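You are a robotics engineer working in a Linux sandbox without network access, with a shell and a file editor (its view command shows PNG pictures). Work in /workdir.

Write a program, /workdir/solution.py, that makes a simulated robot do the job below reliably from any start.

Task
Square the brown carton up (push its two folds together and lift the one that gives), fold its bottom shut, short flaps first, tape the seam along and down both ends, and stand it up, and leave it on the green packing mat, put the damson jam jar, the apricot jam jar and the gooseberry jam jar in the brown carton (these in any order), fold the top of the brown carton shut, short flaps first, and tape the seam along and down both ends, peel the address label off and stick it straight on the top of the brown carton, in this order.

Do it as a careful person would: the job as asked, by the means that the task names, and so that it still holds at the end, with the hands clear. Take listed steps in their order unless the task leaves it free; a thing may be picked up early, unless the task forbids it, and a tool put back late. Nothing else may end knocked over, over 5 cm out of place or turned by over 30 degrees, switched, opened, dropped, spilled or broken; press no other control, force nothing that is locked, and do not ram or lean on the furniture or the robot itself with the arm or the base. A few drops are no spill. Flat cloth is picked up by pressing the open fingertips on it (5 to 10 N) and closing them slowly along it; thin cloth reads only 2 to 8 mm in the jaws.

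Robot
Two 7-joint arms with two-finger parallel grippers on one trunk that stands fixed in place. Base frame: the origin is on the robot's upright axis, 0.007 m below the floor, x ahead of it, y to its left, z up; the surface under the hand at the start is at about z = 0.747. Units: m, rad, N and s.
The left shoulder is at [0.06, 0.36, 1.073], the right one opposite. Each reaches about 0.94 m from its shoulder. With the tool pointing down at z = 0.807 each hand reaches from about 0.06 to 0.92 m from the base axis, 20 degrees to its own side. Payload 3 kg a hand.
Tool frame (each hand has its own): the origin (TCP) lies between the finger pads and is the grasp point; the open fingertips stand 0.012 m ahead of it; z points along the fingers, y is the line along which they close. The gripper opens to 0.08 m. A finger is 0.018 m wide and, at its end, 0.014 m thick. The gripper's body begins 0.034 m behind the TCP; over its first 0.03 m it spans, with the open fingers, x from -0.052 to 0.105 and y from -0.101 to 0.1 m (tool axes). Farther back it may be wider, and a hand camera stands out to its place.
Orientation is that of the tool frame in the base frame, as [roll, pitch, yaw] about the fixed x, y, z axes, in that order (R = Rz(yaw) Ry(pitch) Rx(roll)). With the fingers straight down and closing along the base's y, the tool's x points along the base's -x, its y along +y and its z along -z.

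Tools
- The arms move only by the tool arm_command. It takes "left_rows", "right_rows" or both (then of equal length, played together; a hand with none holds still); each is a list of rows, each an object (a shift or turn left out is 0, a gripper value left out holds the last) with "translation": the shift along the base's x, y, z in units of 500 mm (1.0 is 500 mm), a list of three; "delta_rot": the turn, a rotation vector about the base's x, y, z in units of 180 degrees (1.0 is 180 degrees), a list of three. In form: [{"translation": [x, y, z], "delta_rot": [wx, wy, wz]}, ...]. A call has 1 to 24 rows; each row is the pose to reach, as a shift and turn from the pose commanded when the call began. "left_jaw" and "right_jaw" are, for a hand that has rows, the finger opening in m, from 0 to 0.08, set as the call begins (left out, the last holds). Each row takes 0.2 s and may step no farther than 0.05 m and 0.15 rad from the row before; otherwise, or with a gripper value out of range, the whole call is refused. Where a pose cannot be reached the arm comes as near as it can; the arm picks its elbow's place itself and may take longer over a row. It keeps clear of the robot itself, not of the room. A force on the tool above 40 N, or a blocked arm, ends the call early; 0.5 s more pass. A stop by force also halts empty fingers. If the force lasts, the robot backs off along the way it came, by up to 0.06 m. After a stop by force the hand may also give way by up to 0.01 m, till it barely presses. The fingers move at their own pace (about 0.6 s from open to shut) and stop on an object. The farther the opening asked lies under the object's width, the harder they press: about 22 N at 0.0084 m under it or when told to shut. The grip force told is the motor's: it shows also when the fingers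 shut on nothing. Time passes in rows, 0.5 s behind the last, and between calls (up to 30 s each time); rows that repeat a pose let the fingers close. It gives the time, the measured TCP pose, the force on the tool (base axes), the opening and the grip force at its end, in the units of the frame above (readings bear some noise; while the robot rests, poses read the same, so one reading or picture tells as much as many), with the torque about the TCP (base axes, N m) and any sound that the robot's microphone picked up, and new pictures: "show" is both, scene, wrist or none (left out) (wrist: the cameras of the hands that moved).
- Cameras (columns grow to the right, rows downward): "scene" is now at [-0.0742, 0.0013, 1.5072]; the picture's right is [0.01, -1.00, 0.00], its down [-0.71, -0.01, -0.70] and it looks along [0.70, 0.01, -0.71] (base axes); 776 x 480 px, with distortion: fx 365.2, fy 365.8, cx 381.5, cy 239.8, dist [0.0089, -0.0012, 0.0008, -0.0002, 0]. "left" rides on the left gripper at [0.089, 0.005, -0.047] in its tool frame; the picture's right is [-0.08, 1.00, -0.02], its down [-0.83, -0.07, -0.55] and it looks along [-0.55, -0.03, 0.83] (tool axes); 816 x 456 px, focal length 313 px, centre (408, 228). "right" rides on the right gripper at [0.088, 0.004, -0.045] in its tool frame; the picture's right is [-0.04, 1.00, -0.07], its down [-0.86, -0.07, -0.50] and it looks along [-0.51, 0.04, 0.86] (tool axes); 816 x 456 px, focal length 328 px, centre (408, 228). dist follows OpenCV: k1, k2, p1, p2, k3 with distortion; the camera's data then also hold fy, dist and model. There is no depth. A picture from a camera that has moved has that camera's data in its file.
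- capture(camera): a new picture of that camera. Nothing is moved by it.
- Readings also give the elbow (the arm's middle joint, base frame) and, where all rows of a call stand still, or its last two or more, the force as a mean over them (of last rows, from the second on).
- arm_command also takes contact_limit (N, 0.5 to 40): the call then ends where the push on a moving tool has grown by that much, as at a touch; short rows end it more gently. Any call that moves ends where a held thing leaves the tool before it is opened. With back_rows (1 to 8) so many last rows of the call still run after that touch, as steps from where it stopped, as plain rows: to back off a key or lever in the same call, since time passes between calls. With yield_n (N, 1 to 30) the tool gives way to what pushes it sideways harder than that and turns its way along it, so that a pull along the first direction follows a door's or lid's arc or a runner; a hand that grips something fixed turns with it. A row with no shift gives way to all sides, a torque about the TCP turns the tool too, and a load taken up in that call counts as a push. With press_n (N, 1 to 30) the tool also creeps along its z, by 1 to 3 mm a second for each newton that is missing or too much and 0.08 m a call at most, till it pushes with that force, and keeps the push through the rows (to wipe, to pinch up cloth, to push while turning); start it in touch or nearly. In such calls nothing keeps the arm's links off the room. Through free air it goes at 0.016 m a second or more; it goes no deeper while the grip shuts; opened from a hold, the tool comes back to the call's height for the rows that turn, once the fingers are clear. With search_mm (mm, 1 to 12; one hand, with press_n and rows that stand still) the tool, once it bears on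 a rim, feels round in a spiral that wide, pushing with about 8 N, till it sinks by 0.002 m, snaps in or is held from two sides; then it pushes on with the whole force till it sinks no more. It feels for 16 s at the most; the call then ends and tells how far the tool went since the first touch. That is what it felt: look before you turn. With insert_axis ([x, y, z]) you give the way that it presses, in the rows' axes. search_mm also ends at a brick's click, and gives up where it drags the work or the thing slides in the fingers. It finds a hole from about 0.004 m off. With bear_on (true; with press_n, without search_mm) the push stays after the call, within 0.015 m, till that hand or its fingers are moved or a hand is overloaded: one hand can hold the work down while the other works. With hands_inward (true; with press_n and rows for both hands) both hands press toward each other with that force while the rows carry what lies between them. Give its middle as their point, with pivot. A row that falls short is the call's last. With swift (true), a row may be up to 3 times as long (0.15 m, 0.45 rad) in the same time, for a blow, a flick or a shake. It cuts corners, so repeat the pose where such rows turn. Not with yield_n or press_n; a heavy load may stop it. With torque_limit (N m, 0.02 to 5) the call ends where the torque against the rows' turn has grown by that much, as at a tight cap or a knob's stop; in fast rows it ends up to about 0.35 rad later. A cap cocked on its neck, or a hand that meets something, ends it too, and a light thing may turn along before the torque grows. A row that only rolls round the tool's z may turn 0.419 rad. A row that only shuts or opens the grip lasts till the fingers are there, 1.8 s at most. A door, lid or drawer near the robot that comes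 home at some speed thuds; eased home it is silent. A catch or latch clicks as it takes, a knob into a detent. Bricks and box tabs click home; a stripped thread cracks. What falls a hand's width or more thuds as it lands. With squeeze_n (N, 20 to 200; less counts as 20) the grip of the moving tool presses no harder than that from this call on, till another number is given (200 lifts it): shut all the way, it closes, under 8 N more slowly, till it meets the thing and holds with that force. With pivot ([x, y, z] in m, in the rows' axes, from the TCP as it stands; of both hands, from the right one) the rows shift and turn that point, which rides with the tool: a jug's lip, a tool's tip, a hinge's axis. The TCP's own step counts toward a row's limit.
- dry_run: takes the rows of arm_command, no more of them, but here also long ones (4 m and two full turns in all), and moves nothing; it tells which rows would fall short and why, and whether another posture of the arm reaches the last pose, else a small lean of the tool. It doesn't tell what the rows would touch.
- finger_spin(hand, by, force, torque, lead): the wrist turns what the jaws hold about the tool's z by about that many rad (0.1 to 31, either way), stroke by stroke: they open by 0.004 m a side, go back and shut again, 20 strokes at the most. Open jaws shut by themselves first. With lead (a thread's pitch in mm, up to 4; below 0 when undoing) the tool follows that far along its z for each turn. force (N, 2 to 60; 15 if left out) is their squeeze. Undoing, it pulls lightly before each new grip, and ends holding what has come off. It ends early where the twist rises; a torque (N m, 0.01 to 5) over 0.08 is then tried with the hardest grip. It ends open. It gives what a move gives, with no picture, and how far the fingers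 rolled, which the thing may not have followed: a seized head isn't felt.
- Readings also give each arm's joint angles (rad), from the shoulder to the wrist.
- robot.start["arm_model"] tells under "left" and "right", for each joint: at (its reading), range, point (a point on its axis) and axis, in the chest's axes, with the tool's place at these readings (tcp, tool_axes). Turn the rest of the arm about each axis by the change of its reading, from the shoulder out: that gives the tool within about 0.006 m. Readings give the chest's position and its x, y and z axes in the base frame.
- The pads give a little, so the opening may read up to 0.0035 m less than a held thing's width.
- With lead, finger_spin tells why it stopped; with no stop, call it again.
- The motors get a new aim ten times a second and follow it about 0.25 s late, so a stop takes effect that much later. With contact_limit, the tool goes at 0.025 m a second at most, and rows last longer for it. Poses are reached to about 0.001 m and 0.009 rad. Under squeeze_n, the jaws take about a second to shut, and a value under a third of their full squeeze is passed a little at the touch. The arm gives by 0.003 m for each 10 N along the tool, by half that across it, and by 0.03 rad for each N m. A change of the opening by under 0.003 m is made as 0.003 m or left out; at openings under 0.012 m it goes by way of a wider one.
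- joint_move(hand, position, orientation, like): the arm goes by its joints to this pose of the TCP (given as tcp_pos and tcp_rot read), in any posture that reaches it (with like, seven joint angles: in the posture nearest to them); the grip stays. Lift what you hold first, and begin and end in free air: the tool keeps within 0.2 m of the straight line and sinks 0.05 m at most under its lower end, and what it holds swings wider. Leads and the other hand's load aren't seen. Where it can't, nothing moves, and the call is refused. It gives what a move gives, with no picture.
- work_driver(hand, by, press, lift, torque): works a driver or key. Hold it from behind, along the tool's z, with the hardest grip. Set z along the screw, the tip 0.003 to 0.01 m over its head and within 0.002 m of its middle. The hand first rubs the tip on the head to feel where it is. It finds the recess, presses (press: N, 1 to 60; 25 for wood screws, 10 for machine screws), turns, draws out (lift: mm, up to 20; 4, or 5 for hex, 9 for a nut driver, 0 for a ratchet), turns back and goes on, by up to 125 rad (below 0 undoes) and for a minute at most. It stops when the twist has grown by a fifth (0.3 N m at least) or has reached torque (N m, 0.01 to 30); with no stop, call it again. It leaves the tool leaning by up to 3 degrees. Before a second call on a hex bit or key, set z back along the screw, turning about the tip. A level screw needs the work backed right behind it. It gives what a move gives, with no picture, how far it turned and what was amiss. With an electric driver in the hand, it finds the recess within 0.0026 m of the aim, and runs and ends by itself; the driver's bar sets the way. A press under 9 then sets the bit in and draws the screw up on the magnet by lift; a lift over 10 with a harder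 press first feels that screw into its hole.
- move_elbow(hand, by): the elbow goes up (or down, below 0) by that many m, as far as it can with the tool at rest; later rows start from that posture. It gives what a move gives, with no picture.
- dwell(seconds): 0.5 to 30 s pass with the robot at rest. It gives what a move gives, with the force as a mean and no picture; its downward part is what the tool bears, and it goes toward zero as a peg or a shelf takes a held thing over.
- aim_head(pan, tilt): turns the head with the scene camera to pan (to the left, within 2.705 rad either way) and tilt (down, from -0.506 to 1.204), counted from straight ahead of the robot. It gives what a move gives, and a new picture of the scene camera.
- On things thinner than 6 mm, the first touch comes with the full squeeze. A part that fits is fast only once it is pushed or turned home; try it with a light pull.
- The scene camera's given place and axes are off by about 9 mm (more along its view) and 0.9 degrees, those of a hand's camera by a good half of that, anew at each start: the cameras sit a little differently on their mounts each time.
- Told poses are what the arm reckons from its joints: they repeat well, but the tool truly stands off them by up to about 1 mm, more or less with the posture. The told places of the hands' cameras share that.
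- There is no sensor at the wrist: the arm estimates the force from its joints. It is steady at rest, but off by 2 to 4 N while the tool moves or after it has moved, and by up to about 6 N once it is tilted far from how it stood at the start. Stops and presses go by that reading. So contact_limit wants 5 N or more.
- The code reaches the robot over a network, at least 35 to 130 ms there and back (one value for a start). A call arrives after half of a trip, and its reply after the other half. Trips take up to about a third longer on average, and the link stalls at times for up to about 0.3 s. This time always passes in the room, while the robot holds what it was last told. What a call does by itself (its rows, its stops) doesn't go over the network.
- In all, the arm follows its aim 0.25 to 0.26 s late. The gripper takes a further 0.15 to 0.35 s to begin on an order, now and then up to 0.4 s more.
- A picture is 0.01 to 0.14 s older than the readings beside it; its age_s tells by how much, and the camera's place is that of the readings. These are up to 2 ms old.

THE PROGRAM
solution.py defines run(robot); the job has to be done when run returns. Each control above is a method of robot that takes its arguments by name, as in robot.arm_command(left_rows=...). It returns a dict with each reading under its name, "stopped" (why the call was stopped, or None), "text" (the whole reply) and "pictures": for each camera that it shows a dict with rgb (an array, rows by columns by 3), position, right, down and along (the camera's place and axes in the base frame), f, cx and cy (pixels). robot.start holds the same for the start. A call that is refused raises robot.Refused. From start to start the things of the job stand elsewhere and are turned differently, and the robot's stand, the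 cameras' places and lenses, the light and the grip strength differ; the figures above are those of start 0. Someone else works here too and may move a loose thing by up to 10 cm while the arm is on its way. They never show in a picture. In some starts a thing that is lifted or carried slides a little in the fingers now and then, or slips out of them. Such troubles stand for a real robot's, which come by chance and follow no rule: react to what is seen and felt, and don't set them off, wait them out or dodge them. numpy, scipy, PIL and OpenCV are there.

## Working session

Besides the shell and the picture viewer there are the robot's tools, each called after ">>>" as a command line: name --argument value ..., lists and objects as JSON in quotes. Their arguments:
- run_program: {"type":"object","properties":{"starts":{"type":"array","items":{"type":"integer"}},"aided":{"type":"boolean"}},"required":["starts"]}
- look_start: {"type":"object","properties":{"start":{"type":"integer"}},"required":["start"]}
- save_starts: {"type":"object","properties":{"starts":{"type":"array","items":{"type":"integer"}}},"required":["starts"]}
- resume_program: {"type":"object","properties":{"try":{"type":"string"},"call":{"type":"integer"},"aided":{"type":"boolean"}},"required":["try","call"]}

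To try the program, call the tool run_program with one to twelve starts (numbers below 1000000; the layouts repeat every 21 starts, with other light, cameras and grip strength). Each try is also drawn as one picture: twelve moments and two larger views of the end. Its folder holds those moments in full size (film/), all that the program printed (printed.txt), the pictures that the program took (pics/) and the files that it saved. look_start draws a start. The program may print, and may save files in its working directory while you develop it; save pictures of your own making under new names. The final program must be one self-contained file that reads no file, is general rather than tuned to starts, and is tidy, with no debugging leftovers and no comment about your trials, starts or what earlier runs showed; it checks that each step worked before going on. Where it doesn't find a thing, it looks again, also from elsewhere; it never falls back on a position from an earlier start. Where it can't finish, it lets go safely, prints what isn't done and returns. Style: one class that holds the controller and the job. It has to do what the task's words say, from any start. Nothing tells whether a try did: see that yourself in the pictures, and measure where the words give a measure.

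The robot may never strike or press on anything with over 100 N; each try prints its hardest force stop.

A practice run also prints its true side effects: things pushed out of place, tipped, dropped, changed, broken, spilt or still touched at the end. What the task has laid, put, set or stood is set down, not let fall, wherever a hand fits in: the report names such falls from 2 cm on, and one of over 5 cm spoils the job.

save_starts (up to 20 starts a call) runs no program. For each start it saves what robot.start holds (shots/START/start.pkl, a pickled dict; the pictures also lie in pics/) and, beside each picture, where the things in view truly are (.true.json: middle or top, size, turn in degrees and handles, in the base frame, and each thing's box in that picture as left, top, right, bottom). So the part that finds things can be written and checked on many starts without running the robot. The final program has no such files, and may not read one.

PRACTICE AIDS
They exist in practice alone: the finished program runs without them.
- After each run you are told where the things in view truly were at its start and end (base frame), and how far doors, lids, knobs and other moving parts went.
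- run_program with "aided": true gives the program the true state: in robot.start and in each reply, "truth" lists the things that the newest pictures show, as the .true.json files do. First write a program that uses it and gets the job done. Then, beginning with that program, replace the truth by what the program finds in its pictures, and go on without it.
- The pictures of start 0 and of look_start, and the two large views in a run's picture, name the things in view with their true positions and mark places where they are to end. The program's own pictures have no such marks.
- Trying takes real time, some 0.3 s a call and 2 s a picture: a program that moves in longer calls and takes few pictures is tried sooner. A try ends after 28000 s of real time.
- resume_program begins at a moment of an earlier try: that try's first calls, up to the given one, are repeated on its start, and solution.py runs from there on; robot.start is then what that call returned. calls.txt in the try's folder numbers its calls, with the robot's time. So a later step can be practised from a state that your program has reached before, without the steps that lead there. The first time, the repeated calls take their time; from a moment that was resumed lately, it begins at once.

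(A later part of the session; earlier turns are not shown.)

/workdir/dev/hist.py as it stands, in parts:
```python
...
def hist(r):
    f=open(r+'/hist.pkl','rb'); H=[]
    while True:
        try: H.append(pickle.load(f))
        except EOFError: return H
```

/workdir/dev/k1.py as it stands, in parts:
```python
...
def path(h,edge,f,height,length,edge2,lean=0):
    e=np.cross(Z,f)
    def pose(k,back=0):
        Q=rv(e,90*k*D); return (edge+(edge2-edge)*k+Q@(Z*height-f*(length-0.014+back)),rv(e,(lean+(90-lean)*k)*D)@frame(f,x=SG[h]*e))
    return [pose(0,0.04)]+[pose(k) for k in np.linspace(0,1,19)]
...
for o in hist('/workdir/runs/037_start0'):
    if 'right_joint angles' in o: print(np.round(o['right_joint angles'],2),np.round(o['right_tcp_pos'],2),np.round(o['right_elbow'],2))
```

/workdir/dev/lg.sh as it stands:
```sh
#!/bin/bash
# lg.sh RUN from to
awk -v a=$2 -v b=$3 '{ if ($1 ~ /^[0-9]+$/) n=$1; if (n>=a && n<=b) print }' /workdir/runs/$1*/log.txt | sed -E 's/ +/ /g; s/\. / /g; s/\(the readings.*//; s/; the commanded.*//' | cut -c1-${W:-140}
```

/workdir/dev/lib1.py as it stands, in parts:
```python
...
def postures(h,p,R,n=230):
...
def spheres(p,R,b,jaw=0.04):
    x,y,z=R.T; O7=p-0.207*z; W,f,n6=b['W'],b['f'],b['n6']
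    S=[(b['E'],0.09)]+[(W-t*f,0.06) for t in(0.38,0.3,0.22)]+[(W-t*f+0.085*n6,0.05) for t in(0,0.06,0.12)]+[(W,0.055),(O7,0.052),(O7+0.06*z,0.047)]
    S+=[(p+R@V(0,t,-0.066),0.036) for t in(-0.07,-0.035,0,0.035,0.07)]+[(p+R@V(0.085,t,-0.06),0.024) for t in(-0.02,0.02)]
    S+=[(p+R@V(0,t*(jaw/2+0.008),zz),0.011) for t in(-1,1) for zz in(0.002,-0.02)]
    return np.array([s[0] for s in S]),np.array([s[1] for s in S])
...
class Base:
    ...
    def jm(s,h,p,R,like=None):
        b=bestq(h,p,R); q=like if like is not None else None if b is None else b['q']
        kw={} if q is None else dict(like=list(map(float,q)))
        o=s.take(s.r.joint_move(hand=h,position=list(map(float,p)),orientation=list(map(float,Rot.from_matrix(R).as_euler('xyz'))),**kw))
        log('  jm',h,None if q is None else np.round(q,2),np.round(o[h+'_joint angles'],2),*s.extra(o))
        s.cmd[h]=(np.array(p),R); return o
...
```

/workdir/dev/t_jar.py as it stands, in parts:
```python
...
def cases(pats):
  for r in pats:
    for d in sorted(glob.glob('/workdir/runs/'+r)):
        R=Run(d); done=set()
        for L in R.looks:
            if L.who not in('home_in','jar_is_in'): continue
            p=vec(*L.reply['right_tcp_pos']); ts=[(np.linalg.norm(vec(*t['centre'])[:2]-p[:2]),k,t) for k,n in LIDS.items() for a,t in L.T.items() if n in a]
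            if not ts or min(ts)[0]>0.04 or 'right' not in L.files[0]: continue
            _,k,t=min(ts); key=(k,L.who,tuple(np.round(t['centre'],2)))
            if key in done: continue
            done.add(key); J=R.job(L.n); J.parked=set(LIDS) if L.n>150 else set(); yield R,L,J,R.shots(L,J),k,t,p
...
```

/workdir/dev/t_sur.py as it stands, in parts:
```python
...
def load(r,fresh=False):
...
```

```bash
cd /workdir/dev && cat mock.py && cat wrap.py && cat sum.sh && cat t_end.py && grep -n "def chk" -B40 -A40 lib1.py | sed -n 1,140p
```

```text
"""mock.py [layouts...] [-v]: kinematic dry run of the whole job, lists reach and clearance troubles"""
import sys,os,pickle,glob,numpy as np
os.chdir('/tmp'); sys.path.insert(0,'/workdir/dev')
import lib1,data
exec(''.join(open(f).read() for f in sorted(glob.glob('/workdir/src/*.py'))))
np.set_printoptions(precision=3,suppress=True,linewidth=200)
L=pickle.load(open('/workdir/dev/lay.pkl','rb')); L=list(L.values())
def boxdist(C,S):
    o=S[0]; E=np.array([S[4]-o,S[2]-o,S[1]-o]); n=np.linalg.norm(E,axis=1); q=abs((C-S.mean(0))@(E.T/n))-n/2
HANDPTS=np.vstack([grid((-0.032,0,0.032),np.linspace(-0.1,0.1,9),(-0.036,-0.07,-0.1)),grid((-0.052,),(-0.02,0.02),(-0.06,-0.1)),grid((0.06,0.085,0.105),(-0.03,0,0.03),(-0.04,-0.08))])
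GUN=[grid((-.05,.05),(-.022,.022),(0,.055))@turn(Z,a*DEG) for a in(0,45,90,135)]+[grid((.03,.12),(-.073,-.02),(0,.055)),grid((-.188,-.06),(-.038,-.016),(0,.044))]
class Fake:
    class Refused(Exception): pass
    def __init__(s):
        s.P={'left':(vec(.6,.2,1.09),leaning(-X,0)),'right':(vec(.507,-.274,1.033),leaning(-X,0))}; s.q={h:None for h in SIDE}; s.jaw={h:.08 for h in SIDE}; s.t=0; s.S={}; s.rep={}; s.n=0; s.trace=[]
        s.start=s.reply()
    def reply(s):
        o={'t':s.t,'stopped':None,'text':''}
        for h in SIDE: o.update({h+'_tcp_pos':s.P[h][0].tolist(),h+'_tcp_rot':Rotation.from_matrix(s.P[h][1]).as_euler('xyz').tolist(),h+'_wrist_force':[0,0,0],h+'_grip_width':s.jaw[h] or 0.022})
        return o
    def who(s):
        f=sys._getframe(1); c=[]
        while f:
            n=f.f_code.co_name
            if hasattr(Packer,n) and n not in('order','glide','move','shift','move_both','attempt','achieve','work','swing','grip','grasp','touch','home_in','inspect'): c.append(n+(':%d'%f.f_lineno if not c else ''))
            f=f.f_back
        return c[0] if c else 'inspect'
    def note(s,h,k,v):
        d=s.rep.setdefault((s.w,h[0]),{}); d[k]=min(d.get(k,9),v)
    def at(s,h,p,R,free=False):
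        s.P[h]=(p,R); b=lib1.bestq(h,p,R,None if free else s.q[h]); J=s.job
        s.trace.append((s.w,h,p,R))
        if b is None:
            u=unit(SHOULDER*(1,-SIDE[h],1)-p); s.note(h,'REACH',-next((d for d in(.005,.01,.02,.03,.05,.08) if lib1.bestq(h,p+d*u,R)),1)); return
        if not free and s.q[h] is not None: s.note(h,'jump',0.6-abs(b['q']-s.q[h]).max())
        s.q[h]=b['q']; C,r=s.S[h]=lib1.spheres(p,R,b,s.jaw[h])
        H=p+HANDPTS@R.T; A=np.vstack([C[:10],H]); ra=np.r_[r[:10],np.zeros(len(H))]
        s.note(h,'table',(A[:,2]-ra).min()-J.table)
        if J.box is not None and not s.w.startswith(('tip_up','tumble','slide_to','push_square','drag')): s.note(h,'carton',min((boxdist(A,S)-ra).min() for S in J.panels(J.box)))
        A=np.vstack([A,C[17:]]); ra=np.r_[ra,r[17:]]
        if J.label:
            s.note(h,'feeder',(boxdist(A,posed(J.label,grid((-.02,.1),(-.06,.06),(-.075,0))))-ra).min())
            if not s.w.startswith(('take_gun','return_gun','lay_tape')): s.note(h,'gun',min((boxdist(A,posed(J.gun,g))-ra).min() for g in GUN))
            for k,j in J.jars.items():
                if k!=J.cur: q=A-j['place']; q=np.c_[np.hypot(q[:,0],q[:,1])-0.026,q[:,2]]; s.note(h,'jar',(np.linalg.norm(np.maximum(q,0),axis=1)+np.minimum(q.max(1),0)-ra).min())
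        if len(s.S)==2: s.note(h,'arms',lib1.gap(*s.S.values()))
    def arm_command(s,**kw):
        s.w=s.who(); P0=dict(s.P); hs=[h for h in SIDE if h+'_rows' in kw]; s.n+=1
        for h in hs: s.jaw[h]=kw.get(h+'_jaw',s.jaw[h]); assert 0<=s.jaw[h]<=0.08
        for i in range(len(kw[hs[0]+'_rows'])):
            for h in hs:
                r=kw[h+'_rows'][i]; p=P0[h][0]+vec(*r['translation'])*.5; R=Rotation.from_rotvec(vec(*r['delta_rot'])*np.pi).as_matrix()@P0[h][1]
                a,b=Packer.change(s.P[h],(p,R)); assert np.linalg.norm(a)<=.05 and np.linalg.norm(b)<=.15
                s.at(h,p,R)
            s.t+=.2
        s.t+=.6; return s.reply()
    def joint_move(s,hand,position,orientation,like):
        s.w=s.who()+'J'; s.n+=1; p0,R0=s.P[hand]; p,R=vec(*position),Rotation.from_euler('xyz',orientation).as_matrix()
        s.note(hand,'jmlow',min(p0[2],p[2])-s.job.table-0.13)
        s.at(hand,p,R,True); s.t+=2.5; return s.reply()
    def dwell(s,seconds): s.t+=seconds; return s.reply()
class Mock(Packer):
    cur=None; pics=0
    def look(s,*c): s.pics+=len(c); return []
    def check_unmoved(s,*h): s.pics+=1+len(h)
    def calibrate(s,d): pass
    def find_carton(s,shots,box,loose): return {**box,'match':1}
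    def survey(s):
        d=pickle.loads(pickle.dumps(L[s.i])); s.table=d['table']; s.tour()
        s.box={**d['box'],'stance':'lying'}; s.mat,s.gun,s.label,s.trim=d['mat'],d['gun'],d['label'],d['trim']; s.jars=dict(zip(LIDS,d['jars']))
        sh=[s.develop(c,p) for c,p in data.survey([r for r in data.RUNS if r.endswith('start%d'%(42+s.i))][0])[3:]]; s.balance(sh); s.plan(sh)
    def home_in(s,hand,name,find,thing,hover): hover(thing); s.pics+=2; return thing
    def lift_jar(s,kind,h): s.cur=kind; return Packer.lift_jar(s,kind,h)
    def park_jar(s,kind): Packer.park_jar(s,kind); s.cur=None
    def touch(s,hand,depth): s.shift(hand,-0.009*Z); return 0.007
    def grasp(s,hand,a,b): s.grip(hand,0)
    def heard(s,x): return s.robot.n%4==0 or sys._getframe(1).f_lineno>sys._getframe(1).f_code.co_firstlineno+7
    def gauge_gun(s): return np.zeros(3)
    def jar_is_in(s,k,seat): s.move('right', moved(s.seat_pose(seat), 0.16 * Z)); return True
    def tape_cover(s): return 1
    def holds_label(s): return True
    laid=False
    def lay_label(s): Packer.lay_label(s); s.laid=True
    def find_label(s,*a): return None
    def find_stuck_label(s): return s.laid and {**s.box,'place':posed(s.box,vec(-0.036,0.035,LID))}
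def go(i):
    f=Fake(); m=Mock(f); m.i=i; f.job=m; m.work(); return f,m
if __name__=='__main__':
    ids=[int(a) for a in sys.argv[1:] if a.isdigit()] or range(21); agg={}
    from multiprocessing import Pool
    def one(i):
        sys.stdout=open('/dev/null','w'); f,m=go(i); return SimpleNamespace(t=f.t,n=f.n,rep=f.rep),SimpleNamespace(pics=m.pics,bay=m.bay,bench=m.bench,spots=m.spots)
    for i,(f,m) in zip(ids,Pool(2).map(one,ids)):
        if '-q' not in sys.argv: print(i,'t %.0f calls %d pics %d'%(f.t,f.n,m.pics),'bay',m.bay['place'][:2],round(m.bay['yaw']/DEG),'bench',m.bench['place'][:2],*[v[:2] for v in m.spots.values()])
        for k,d in f.rep.items():
            for a,v in d.items():
                if v<(float(os.environ.get('LIM',0.004)) if a!='jump' else 0): agg.setdefault((k,a),[]).append((i,v))
    for (k,a),v in agg.items():
      if a!='carton' or '-c' in sys.argv: print(*k,a,'min %.3f'%min(x for _,x in v),'all' if len(v)==len(ids) else [i for i,_ in v])

# ================= development harness =================
import pickle, sys, time, traceback, base64
np.set_printoptions(precision=3, suppress=True, linewidth=200)
LOG=open('log.txt','w')
def log(*a): print(*a,file=LOG,flush=True)
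def _pivots(th):
    u=vec(-np.cos(th),np.sin(th),0); n=vec(-np.sin(th),-np.cos(th),0); P={}
    for e,g in(('top',1),('bottom',-1)):
        P['front '+e]=(vec(0,-0.0718,0.048*g),-g*X); P['back '+e]=(vec(0,-0.0682,0.048*g)+0.14*u,g*X)
        P['right '+e]=(vec(-0.1,-0.07,0.0443*g)+0.07*u+0.0018*n,g*u); P['left '+e]=(vec(0.1,-0.07,0.0443*g)+0.07*u-0.0018*n,-g*u)
    return P
class Tap:
    def __init__(s,robot):
        s.r=robot; s.Refused=robot.Refused; s.n=N0; s.T={}; s.fresh=set(); s.t=0; s.cpu=time.process_time()
        s.start=robot.start
        if 'left_tcp_pos' not in s.start: s.start=s.dwell(seconds=0.5)
    def __getattr__(s,name):
        def call(**kw):
            f=sys._getframe(1); chain=[]
            while f:
                n=f.f_code.co_name
                if n not in('order','glide','move','shift','move_both','attempt','achieve','<lambda>','<listcomp>','<genexpr>','work','run','<module>','step') and f.f_globals is globals(): chain.append((n,f.f_lineno))
                f=f.f_back
            who='<'.join(n for n,_ in chain[:2])+(':%d'%chain[0][1] if chain else '')
            try: o=getattr(s.r,name)(**kw)
            except s.Refused as e:
                log('  !! REFUSED',who,name,kw.get('hand'),np.round(kw.get('position',0),3),str(e)[:200]); raise
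            s.n+=1
            if name!='capture': s.fresh=set()
            else:
                for t in o.get('truth') or []: s.T[t['name']]=t; s.fresh.add(t['name'])
            with open('hist.pkl','ab') as f: pickle.dump({**{k:v for k,v in o.items() if k!='pictures'},'who':who,'call':name,'n':s.n},f)
            cpu=time.process_time()-s.cpu; s.cpu+=cpu
            if name not in('capture',) and not who.startswith('look'):
                hs=[h for h in SIDE if h+'_rows' in kw or kw.get('hand')==h or name=='dwell']
                ex=[l for l in o['text'].split('\n') if not l.startswith(('t:','left_','right_','chest','head pan','stops so far')) and 'joints allow' not in l and 'as was asked' not in l]
                log(s.n,'t%.0f'%o['t'],who,*['%s%s F%s w%.4f'%(h[0].upper(),np.array(o[h+'_tcp_pos']),np.round(o[h+'_wrist_force']).astype(int),o[h+'_grip_width']) for h in hs],*(['~' if all('heard' in l and 'thud' not in l for l in ex) else '!']+ex if ex else []),'cpu %.0f'%cpu if cpu>3 else '')
            return o
        return call
KEYS=('trim','cast','table','felt','jars','spots','parked','box','mat','gun','label','bay','bench')
class Dev(Packer):
    def truebox(s):
        r=s.robot; th=None
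        for n,f in(('left',lambda a:a),('right',lambda a:a),('back',lambda a:180-a)):
            if 'brown carton %s wall'%n in r.fresh: th=f(r.T['brown carton %s wall'%n]['now'])*DEG
        if th is None: th=getattr(s,'th',np.pi/2)
        s.th=th; A=[];B=[]
        for k,(p,ax) in _pivots(th).items():
            n='brown carton '+k+' flap'
            if n in r.fresh:
                t=r.T[n]
                for e in(-0.05,0.05): A.append(p+e*ax); B.append(vec(*t['pivot'])+e*vec(*t['axis']))
        if len(A)<6: return
        A=np.array(A);B=np.array(B); R,e=Rotation.align_vectors(B-B.mean(0),A-A.mean(0)); R=R.as_matrix()
        o=B.mean(0)-R@A.mean(0)
        c=o+R@(vec(0,-0.0736,0) if s.box['stance']=='lying' else vec(-0.07*np.cos(th),0.07*np.sin(th)-0.07,0))
        Q=Rotation.from_matrix(R@STANCES[s.box['stance']][0].T).as_euler('xyz')/DEG
        fl=[[r.T['brown carton %s %s flap'%(w,e)]['now'] if 'brown carton %s %s flap'%(w,e) in r.fresh else np.nan for w in('front','left','back','right')] for e in('bottom','top')]
        log('   TRUE err',((s.box['place']-c)*1000).round(1),'rpy',Q.round(1),'ang %.1f'%(th/DEG),np.round(fl).ravel())
    def show(s,tag):
        b=s.box
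        log(s.robot.n,'== %s'%tag,b['stance'],b['place'],'yaw %.1f ang %.1f'%(b['yaw']/DEG,b['angle']/DEG),(b['flaps']/DEG).round().ravel(),'match %.2f'%b.get('match',0))
        s.truebox()
    def save(s):
        pickle.dump({k:getattr(s,k) for k in KEYS},open('state_%d.pkl'%s.robot.n,'wb'))
    def inspect(s,*a,**k):
        Packer.inspect(s,*a,**k); s.show('inspect'); s.save()
    def survey(s):
        Packer.survey(s); s.show('survey')
        for k in('mat','gun','label','bay','bench'): log('   ',k,getattr(s,k)['place'],'%.1f'%(getattr(s,k)['yaw']/DEG),'%.2f'%getattr(s,k).get('match',0))
        log('    jars',[j['place'] for j in s.jars.values()],'spots',list(s.spots.values()))
        s.save()
    def calibrate(s,doubt):
        if s.overview: return Packer.calibrate(s,doubt)
    def feel_table(s):
        Packer.feel_table(s); log('   felt',s.felt,'true',s.robot.T.get('green packing mat',{}).get('top'))
    def gauge_gun(s):
        o=Packer.gauge_gun(s); log('   slip',o); return o
    def tape_cover(s,*a):
        o=Packer.tape_cover(s,*a); log('   cover',o.round(2)); return o
    def lay_tape(s,*a):
        try: o=Packer.lay_tape(s,*a)
        except InterruptedError as e: log(s.robot.n,'!! SNAG',str(e)[:200]); raise
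        log('   cover ends',o); return o
    def home_in(s,hand,name,*a):
        o=Packer.home_in(s,hand,name,*a)
        log('   homed',name,o['place'],'%.1f %.2f'%(o.get('yaw',0)/DEG,o['match']),[(t.get('centre',t.get('top')),t.get('yaw')) for n,t in s.robot.T.items() if name.split()[0] in n and n in s.robot.fresh and 'feeder' not in n]); return o
    def attempt(s,action,*a):
        def act(*a):
            try: action(*a)
            except InterruptedError as e: log(s.robot.n,'!! SNAG',str(e)[:200]); raise
        return Packer.attempt(s,act,*a)
    def steps(s):
        def wrapped(i,name,f):
            def step():
                log(s.robot.n,'#### STEP',i,name); s.save()
                try: f()
                except Exception as e: log('#### FAILED',traceback.format_exc()[-600:]); raise
            return name,step
        return [wrapped(i,*st) for i,st in enumerate(Packer.steps(s))][FIRST:LAST]
def run(robot):
    d=Dev(Tap(robot))
    if STATE: d.__dict__.update(pickle.loads(base64.b64decode(STATE)))
    if 'custom' in globals(): custom(d)
    else: d.work()
    log(d.robot.n,'#### END t%.0f cpu %.0f'%(d.reply['t'],time.process_time()))
#!/bin/bash
# sum.sh run... : key lines of logs
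for r in "$@"; do for d in /workdir/runs/$r; do echo "--- $(basename $d)"; grep -E "${P:-==|TRUE|!|####|felt|slip|cover}" $d/log.txt | sed -E 's/ +/ /g; s/\. / /g; s/; the commanded.*//' | cut -c1-${W:-170}; done; done
from ld import *
import re
ims=[]
for p in sys.argv[1:]:
  for d in sorted(glob.glob('/workdir/runs/'+p)):
    R=Run(d); st={int(m[2]):int(m[1]) for m in re.finditer(r'(\d+) #### STEP (\d)',open(d+'/log.txt').read())}; st[9]=R.states[-1]
    out=[]
    for k in (5,6,7,9):
        J=R.job(st[k]); c=(posed(J.box,grid((-.1036,.1036),(-.0736,.0736),[0]))-J.mat['place'])@turn(Z,J.mat['yaw'])
        out.append(((vec(.15,.19)-abs(c[:,:2]).max(0))*1000).round())
    print(R.name,'mat %.3f %.0f'%(J.mat['place'][0],J.mat['yaw']/DEG),'box %.3f %.0f'%(J.box['place'][0],J.box['yaw']/DEG),'inside by',*out)
    for k,cam in((4,2),(6,0),(9,1)):
        J=R.job(st[k]); sh=R.shots(R.look(st[k]),J)[cam]; s=(1.0,2.3)[cam==0]
        ims+=[cv2.resize(overlay(J,[sh],[],out=None,scale=2,zoom=(J.box['place']+0.04*Z,int(250/s),int(190/s)))[0],(210,160),interpolation=cv2.INTER_AREA)]
tile(ims,6)
10-        y=np.asarray(y,float); y=unit(y-z*(y@z)); x=np.cross(y,z)
11-    else:
12-        x=np.asarray(x,float); x=unit(x-z*(x@z)); y=np.cross(z,x)
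13-    return np.column_stack([x,y,z])
14-X,Y,Z=np.eye(3)
15-D=np.pi/180
16-def down(yaw): return frame(-Z,y=[-np.sin(yaw),np.cos(yaw),0])
17-def V(*a): return np.array(a,float)
18-def tip(pt,R,off): return (pt-R@V(*off),R)
19-LO=V(-2.86,-1.728,-2.86,0.105,-2.86,-0.576,-3.648); HI=V(2.86,1.728,2.86,3.037,2.86,3.124,2.077)
20-def sang(a,b,n): return np.arctan2((np.cross(a,b)*n).sum(-1),(a*b).sum(-1))
21-def postures(h,p,R,n=230):
22-    m=V(1,-1 if h=='left' else 1,1); p=p*m; x=R[:,0]*m; z=R[:,2]*m; y=np.cross(z,x)
23-    S=V(0.06,-0.36,1.073); q7=np.tile(np.linspace(LO[6],HI[6],n),2); br=np.repeat([1,-1],n)
24-    x6=-np.outer(np.cos(q7),x)+np.outer(np.sin(q7),y); n6=np.cross(x6,z)
25-    W=p-0.207*z-0.088*x6; d=W-S
26-    with np.errstate(invalid='ignore'):
27-        q4=0.467+np.arccos(((d*d).sum(1)-0.3266**2-0.3928**2)/(2*0.3266*0.3928))
28-        df=0.384+0.316*np.cos(q4)+0.0825*np.sin(q4); dp=-0.0825-0.316*np.sin(q4)+0.0825*np.cos(q4)
29-        a,b=d@z,(d*x6).sum(1); q6=(np.arctan2(b,a)+br*np.arccos(df/np.hypot(a,b))+np.pi)%(2*np.pi)-np.pi
30-        f=np.outer(np.cos(q6),z)+x6*np.sin(q6)[:,None]; fp=(d-f*df[:,None])/dp[:,None]; n4=np.cross(f,fp)
31-        g=f*np.cos(q4)[:,None]-fp*np.sin(q4)[:,None]
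32-        s=np.sign(np.cross(Z,g)[:,0]*n4[:,0]+np.cross(Z,g)[:,1]*n4[:,1])
33-        q1=np.arctan2(s*g[:,1],s*g[:,0]); q2=s*np.arccos(g[:,2])
34-        q=np.column_stack([q1,q2,sang(np.column_stack([-np.sin(q1),np.cos(q1),0*q1]),n4,g),q4,sang(n4,n6,f),q6,q7])
35-        mg=np.minimum(q-LO,HI-q).min(1); ok=mg>0
36-    E=W-0.384*f+0.0825*fp
37-    return dict(q=q[ok],mg=mg[ok],E=(E*m)[ok],W=(W*m)[ok],f=(f*m)[ok],n6=(n6*m)[ok],n4=(n4*m)[ok])
38-def bestq(h,p,R,near=None):
39-    P=postures(h,p,R)
40-    if not len(P['q']): return None
41-    sc=P['E'][:,2]+0.5*np.minimum(P['mg'],0.5)-0.03*abs(P['q'][:,4])
42-    if near is not None: sc=sc-0.3*np.linalg.norm(P['q']-near,axis=1)**2
43-    i=sc.argmax(); return {k:v[i] for k,v in P.items()}
44-def spheres(p,R,b,jaw=0.04):
45-    x,y,z=R.T; O7=p-0.207*z; W,f,n6=b['W'],b['f'],b['n6']
46-    S=[(b['E'],0.09)]+[(W-t*f,0.06) for t in(0.38,0.3,0.22)]+[(W-t*f+0.085*n6,0.05) for t in(0,0.06,0.12)]+[(W,0.055),(O7,0.052),(O7+0.06*z,0.047)]
47-    S+=[(p+R@V(0,t,-0.066),0.036) for t in(-0.07,-0.035,0,0.035,0.07)]+[(p+R@V(0.085,t,-0.06),0.024) for t in(-0.02,0.02)]
48-    S+=[(p+R@V(0,t*(jaw/2+0.008),zz),0.011) for t in(-1,1) for zz in(0.002,-0.02)]
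49-    return np.array([s[0] for s in S]),np.array([s[1] for s in S])
50:def chk(h,poses,zt=0.747,tag=''):
51-    near=None;out=[]
52-    for p,R in poses:
53-        b=bestq(h,p,R,near)
54-        if b is None: print(tag,'  NONE',p); out.append(None); continue
55-        near=b['q']; C,r=spheres(p,R,b); low=C[:,2]-r-zt
56-        print(tag,' q',b['q'].round(2),'mg %.2f Ez %.2f armlow %.3f handlow %.3f'%(b['mg'],b['E'][2],low[:10].min(),low[10:17].min()),'W',b['W'].round(2))
57-        out.append((C,r))
58-    return out
59-def gap(A,B): return (np.linalg.norm(A[0][:,None]-B[0][None],axis=2)-A[1][:,None]-B[1][None]).min()
60-LOG=open('log.txt','w')
61-def log(*a): print(*a,file=LOG,flush=True)
62-class Base:
63-    def __init__(s,robot,model=None):
64-        s.r=robot; s.last=robot.start
65-        if 'left_tcp_pos' not in s.last: s.last=robot.dwell(seconds=0.5)
66-        s.cmd={h:s.meas(h) for h in('left','right')}
67-        s.T={}; s.fresh=set(); s.n=0; s.mounts={}; s.hist=[]
68-        s.take(robot.start); s.n=0
69-    def take(s,o):
70-        s.n+=1
71-        if 'left_tcp_pos' in o: s.last=o
72-        tr=o.get('truth')
73-        if tr:
74-            for t in tr: s.T[t['name']]=t; s.fresh.add(t['name'])
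75-        for h,pic in o.get('pictures',{}).items():
76-            if h!='scene' and h not in s.mounts:
77-                p0,R0=s.meas(h); C=R0.T@np.column_stack([pic['right'],pic['down'],pic['along']])
78-                s.mounts[h]=(R0.T@(pic['position']-p0),Rot.from_matrix(C).as_matrix())
79-        with open('hist.pkl','ab') as f: pickle.dump({k:v for k,v in o.items() if k!='pictures'},f)
80-        return o
81-    def meas(s,h):
82-        return np.array(s.last[h+'_tcp_pos']),Rot.from_euler('xyz',s.last[h+'_tcp_rot']).as_matrix()
83-    def move(s,left=None,right=None,step=0.04,turn=0.13,**kw):
84-        return s.via(left=[left] if left else None,right=[right] if right else None,step=step,turn=turn,**kw)
85-    def via(s,left=None,right=None,step=0.04,turn=0.13,**kw):
86-        goals={h:[s.cmd[h]]+list(g) for h,g in(('left',left),('right',right)) if g is not None}
87-        paths={h:[] for h in goals}
88-        for i in range(1,len(next(iter(goals.values())))):
89-            n=1
90-            for h,g in goals.items():
```

```bash
cd /workdir/dev && export OMP_NUM_THREADS=1 && cat > t_gap.py <<'E'
import sys,glob,pickle,os,numpy as np
os.chdir('/tmp'); sys.path.insert(0,'/workdir/dev')
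import lib1
from scipy.spatial.transform import Rotation
np.set_printoptions(precision=2,suppress=True,linewidth=200)
def hist(d):
    H=[]
    with open(d+'/hist.pkl','rb') as f:
        while True:
            try: H.append(pickle.load(f))
            except EOFError: return H
def sph(o,h):
    p=np.array(o[h+'_tcp_pos']); R=Rotation.from_euler('xyz',o[h+'_tcp_rot']).as_matrix(); P=lib1.postures(h,p,R,1200)
    q=np.array(o[h+'_joint angles'])
    if not len(P['q']): return None
    i=np.linalg.norm(P['q']-q,axis=1).argmin()
    return lib1.spheres(p,R,{k:v[i] for k,v in P.items()},o[h+'_grip_width'])
NAMES='E f38 f30 f22 p0 p6 p12 W O7 O7b h-7 h-3 h0 h3 h7 c- c+ f f f f'.split()
agg={}
for p in sys.argv[1:]:
  for d in sorted(glob.glob('/workdir/runs/'+p)):
    for o in hist(d):
        if 'left_tcp_pos' not in o: continue
        if np.linalg.norm(np.subtract(o['left_tcp_pos'],o['right_tcp_pos']))>0.35: continue
        A,B=sph(o,'left'),sph(o,'right')
        if A is None or B is None: continue
        G=np.linalg.norm(A[0][:,None]-B[0][None],axis=2)-A[1][:,None]-B[1][None]; i,j=np.unravel_index(G.argmin(),G.shape)
        Ga=G.copy(); Ga[10:,10:]=9; k,l=np.unravel_index(Ga.argmin(),G.shape)
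        if 'meet the other' in o['text']:
            if not o['who'].startswith('let_go'): print(os.path.basename(d),o['n'],o['who'],'%.3f'%G.min(),NAMES[i],NAMES[j],'arm %.3f'%Ga.min(),NAMES[k],NAMES[l],np.array(o['right_joint angles']))
        else: agg.setdefault((p,o['who']),[]).append((G.min(),NAMES[i],NAMES[j],Ga.min(),NAMES[k],NAMES[l]))
for k,v in agg.items():
    a=min(v); b=min(v,key=lambda t:t[3])
    if a[0]<0.05: print(k,'%.3f %s %s'%a[:3],'arm %.3f %s %s'%b[3:])
E
python3 t_gap.py '067_*' '068_*'; ./lg.sh 068_start98 60 100 | cut -c1-200
```

```text
068_start100 324 flare_near_flap<act:1226 0.022 h7 p0 arm 0.022 h7 p0 [ 0.02  0.89  0.41  1.33 -0.14  0.79 -1.17]
068_start100 341 flare_near_flap<act:1226 0.023 h7 p0 arm 0.023 h7 p0 [ 0.01  0.89  0.42  1.34 -0.15  0.78 -1.15]
068_start101 324 flare_near_flap<act:1226 0.017 h7 p0 arm 0.017 h7 p0 [-0.07  0.86  0.44  1.42 -0.14  0.76 -1.26]
068_start101 341 flare_near_flap<act:1226 0.017 h7 p0 arm 0.017 h7 p0 [-0.06  0.85  0.43  1.42 -0.12  0.76 -1.29]
068_start101 358 flare_near_flap<act:1226 0.017 h7 p0 arm 0.017 h7 p0 [-0.08  0.86  0.45  1.42 -0.14  0.77 -1.3 ]
068_start102 322 flare_near_flap<act:1226 0.019 h7 p0 arm 0.019 h7 p0 [-0.02  0.88  0.42  1.35 -0.14  0.78 -1.2 ]
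068_start106 325 flare_near_flap<act:1226 0.018 h7 p0 arm 0.018 h7 p0 [-0.02  0.92  0.39  1.24 -0.1   0.86 -1.24]
068_start106 342 flare_near_flap<act:1226 0.017 h7 p0 arm 0.017 h7 p0 [-0.03  0.91  0.4   1.24 -0.12  0.85 -1.22]
068_start106 359 flare_near_flap<act:1226 0.017 h7 p0 arm 0.017 h7 p0 [-0.02  0.9   0.38  1.26 -0.11  0.84 -1.2 ]
068_start96 324 flare_near_flap<act:1226 0.017 h7 p0 arm 0.017 h7 p0 [-0.1   0.89  0.42  1.34 -0.12  0.81 -1.31]
068_start96 341 flare_near_flap<act:1226 0.016 h7 p0 arm 0.016 h7 p0 [-0.11  0.89  0.43  1.35 -0.13  0.8  -1.3 ]
068_start96 358 flare_near_flap<act:1226 0.016 h7 p0 arm 0.016 h7 p0 [-0.09  0.89  0.41  1.34 -0.12  0.8  -1.3 ]
068_start97 347 flare_near_flap<act:1226 0.020 h7 p0 arm 0.020 h7 p0 [ 0.01  0.96  0.38  1.17 -0.12  0.87 -1.2 ]
068_start97 364 flare_near_flap<act:1226 0.022 h7 p0 arm 0.022 h7 p0 [-0.    0.96  0.4   1.18 -0.14  0.86 -1.18]
068_start97 381 flare_near_flap<act:1226 0.020 h7 p0 arm 0.020 h7 p0 [ 0.01  0.95  0.38  1.19 -0.13  0.85 -1.18]
068_start98 85 drag<act:863 0.019 p0 f arm 0.019 p0 f [-0.28  0.27  0.62  1.77  0.11  1.07 -1.29]
068_start98 353 flare_near_flap<act:1226 0.022 h7 p0 arm 0.022 h7 p0 [ 0.06  0.92  0.35  1.22 -0.09  0.84 -1.17]
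068_start98 370 flare_near_flap<act:1226 0.022 h7 p0 arm 0.022 h7 p0 [ 0.06  0.92  0.35  1.23 -0.09  0.84 -1.16]
068_start98 387 flare_near_flap<act:1226 0.022 h7 p0 arm 0.022 h7 p0 [ 0.07  0.91  0.34  1.24 -0.08  0.83 -1.16]
068_start99 325 flare_near_flap<act:1226 0.016 h7 p0 arm 0.016 h7 p0 [-0.02  0.92  0.39  1.26 -0.11  0.83 -1.24]
068_start99 342 flare_near_flap<act:1226 0.017 h7 p0 arm 0.017 h7 p0 [-0.03  0.92  0.4   1.27 -0.13  0.82 -1.22]
068_start99 359 flare_near_flap<act:1226 0.019 h7 p0 arm 0.019 h7 p0 [-0.03  0.9   0.39  1.29 -0.11  0.81 -1.22]
('067_*', 'wait<look:212') 0.037 p0 p0 arm 0.037 p0 p0
('067_*', 'crease_bottom_long_flaps<act:998') 0.034 p0 p0 arm 0.034 p0 p0
('067_*', 'wait<crease_bottom_long_flaps:212') 0.034 p0 p0 arm 0.034 p0 p0
('067_*', 'flare_long_flaps<act:1195') 0.036 p0 p0 arm 0.036 p0 p0
('067_*', 'flare_long_flaps<act:1197') 0.035 p0 p0 arm 0.035 p0 p0
('067_*', 'flare_near_flap<act:1215') 0.016 O7 p6 arm 0.016 O7 p6
('067_*', 'flare_near_flap<act:1219') 0.022 h7 p6 arm 0.022 h7 p6
('067_*', 'grip<flare_near_flap:204') 0.022 h7 p6 arm 0.022 h7 p6
('067_*', 'crease_top<act:1266') 0.041 O7 p0 arm 0.041 O7 p0
('067_*', 'crease_top<act:1269') 0.025 p0 p0 arm 0.025 p0 p0
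('067_*', 'crease_top<act:1271') 0.010 p0 p0 arm 0.010 p0 p0
('067_*', 'wait<crease_top:212') 0.022 p0 p0 arm 0.022 p0 p0
('067_*', 'lay_label<act:1322') 0.017 h7 h3 arm 0.041 p0 p6
('067_*', 'lay_label<act:1323') 0.023 h7 h3 arm 0.032 p0 p6
('067_*', 'touch<lay_label:218') 0.023 h7 h3 arm 0.030 p0 p12
('067_*', 'grip<lay_label:204') 0.025 h7 h3 arm 0.029 p0 p12
('067_*', 'lay_label<act:1326') 0.040 h7 p0 arm 0.040 h7 p0
('068_*', 'wait<look:212') 0.030 p0 p0 arm 0.030 p0 p0
('068_*', 'crease_bottom_long_flaps<act:1010') 0.032 p0 p0 arm 0.032 p0 p0
('068_*', 'wait<crease_bottom_long_flaps:212') 0.032 p0 p0 arm 0.032 p0 p0
('068_*', 'roll<lay_tape:1138') 0.013 p0 h-7 arm 0.013 p0 h-7
('068_*', 'lay_tape<lay_tape:1169') 0.046 p0 f arm 0.046 p0 f
('068_*', 'flare_long_flaps<act:1207') 0.030 p0 p0 arm 0.030 p0 p0
('068_*', 'flare_long_flaps<act:1209') 0.028 p0 p0 arm 0.028 p0 p0
('068_*', 'grip<let_go:204') -0.004 h7 p0 arm -0.004 h7 p0
('068_*', 'let_go<fill:280') 0.040 O7 p0 arm 0.040 O7 p0
('068_*', 'flare_near_flap<act:1226') 0.027 O7 p0 arm 0.027 O7 p0
('068_*', 'flare_near_flap<act:1230') 0.015 h7 p0 arm 0.015 h7 p0
('068_*', 'grip<flare_near_flap:204') 0.015 h7 p0 arm 0.015 h7 p0
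('068_*', 'crease_top<act:1281') 0.036 p0 p0 arm 0.036 p0 p0
('068_*', 'crease_top<act:1283') 0.028 p0 p0 arm 0.028 p0 p0
('068_*', 'wait<crease_top:212') 0.038 p0 p0 arm 0.038 p0 p0
('068_*', 'lay_label<act:1334') 0.017 h7 h3 arm 0.048 h7 O7b
('068_*', 'lay_label<act:1335') 0.023 h7 h3 arm 0.042 h7 O7b
('068_*', 'touch<lay_label:218') 0.024 h7 h3 arm 0.039 h7 p0
('068_*', 'grip<lay_label:204') 0.025 h7 h3 arm 0.039 h7 p0
('068_*', 'lay_label<act:1338') 0.038 h7 p0 arm 0.038 h7 p0
('068_*', 'drag<act:863') 0.014 O7 h7 arm 0.014 O7 h7
('068_*', 'let_go<make_room:280') 0.025 p0 f arm 0.025 p0 f
60 t94 park_jar<act:826 R[ 0.647 -0.52 0.818] F[ 4 0 -2] w0.0404 
61 t95 park_jar<act:829 R[ 0.646 -0.519 0.806] F[ 4 1 -2] w0.0404 
62 t97 grip<park_jar:204 R[ 0.646 -0.519 0.807] F[ 4 1 -1] w0.0624 
63 t98 park_jar<act:831 R[ 0.646 -0.519 0.936] F[ 3 1 -2] w0.0624 
64 t100 swing<stand_by:260 L[0.66 0.34 1.087] F[ 0 -3 0] w0.0800 
65 t103 swing<stand_by:260 R[ 0.659 -0.14 1.087] F[ 5 -2 -2] w0.0624 
66 t104 inspect<inspect:699 L[0.66 0.34 1.087] F[-1 -2 0] w0.0800 R[ 0.659 -0.14 1.087] F[ 5 -1 -1] w0.0800 
67 t106 wait<look:212 L[0.66 0.34 1.087] F[-1 -2 0] w0.0800 R[ 0.659 -0.14 1.087] F[ 5 -1 -1] w0.0800 
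70 == inspect lying [0.749 0.144 0.747] yaw -81.8 ang 2.1 [ 1 0 -0 0 1 0 0 1.] match 0.81
71 t109 swing<drag:260 L[0.69 0.136 0.907] F[-1 -1 -1] w0.0800 
72 t110 drag<act:852 L[0.691 0.136 0.847] F[-1 -1 -1] w0.0800 
73 t111 wait<look:212 L[0.689 0.136 0.847] F[-1 -1 0] w0.0800 R[ 0.66 -0.14 1.087] F[ 4 0 -1] w0.0800 
75 t113 drag<act:854 L[0.69 0.136 0.775] F[0 0 1] w0.0800 
76 t114 touch<drag:218 L[0.69 0.136 0.775] F[0 0 1] w0.0800 
77 t115 touch<drag:218 L[0.69 0.136 0.773] F[0 0 1] w0.0800 
78 t115 touch<drag:218 L[0.69 0.136 0.772] F[-1 0 2] w0.0800 
79 t116 touch<drag:218 L[0.69 0.136 0.771] F[-1 0 3] w0.0800 
80 t117 touch<drag:218 L[0.69 0.136 0.771] F[-2 1 7] w0.0800 
81 t118 touch<drag:218 L[0.69 0.136 0.771] F[-4 1 10] w0.0800 
82 t123 drag<act:861 L[ 0.684 -0.043 0.771] F[ 3 -2 6] w0.0796 
83 t129 drag<act:861 L[ 0.684 -0.042 0.771] F[ 3 -1 5] w0.0796 
84 t130 drag<act:861 L[ 0.664 -0.061 0.771] F[-1 2 8] w0.0800 
85 t131 drag<act:863 L[ 0.663 -0.062 0.869] F[0 0 1] w0.0800 ! left hand out of reach, approached as far as the arm can: row 3 (row 3: the a
85 !! SNAG out of reach
86 t132 grip<let_go:204 L[ 0.663 -0.062 0.869] F[1 0 1] w0.0800 
87 t133 let_go<make_room:280 L[ 0.663 -0.062 0.869] F[1 0 1] w0.0800 ! left hand out of reach, approached as far as the arm can: row 1 (row 
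88 t133 grip<let_go:204 R[ 0.66 -0.14 1.087] F[ 3 0 -1] w0.0800 
89 t135 let_go<make_room:280 R[ 0.659 -0.145 1.107] F[ 4 -1 -4] w0.0800 
90 t138 swing<stand_by:260 L[0.632 0.169 1.087] F[-1 0 0] w0.0800 
91 t140 swing<stand_by:260 R[ 0.632 -0.312 1.088] F[5 1 0] w0.0800 
92 t140 inspect<inspect:699 L[0.632 0.169 1.087] F[0 0 1] w0.0800 R[ 0.633 -0.311 1.088] F[ 5 1 -1] w0.0800 
93 t142 wait<look:212 L[0.632 0.169 1.087] F[0 0 1] w0.0800 R[ 0.633 -0.311 1.088] F[ 5 1 -1] w0.0800 
96 == inspect lying [ 0.663 -0.008 0.747] yaw -18.8 ang 2.0 [1 0 0 0 1 1 1 1.] match 0.78
97 t145 swing<drag:260 R[ 0.644 -0.065 0.908] F[ 4 -2 0] w0.0800 
98 t147 drag<act:852 R[ 0.644 -0.065 0.847] F[2 0 0] w0.0800 
99 t148 wait<look:212 L[0.632 0.169 1.087] F[ 0 0 -1] w0.0800 R[ 0.644 -0.065 0.847] F[2 0 0] w0.0800 
```

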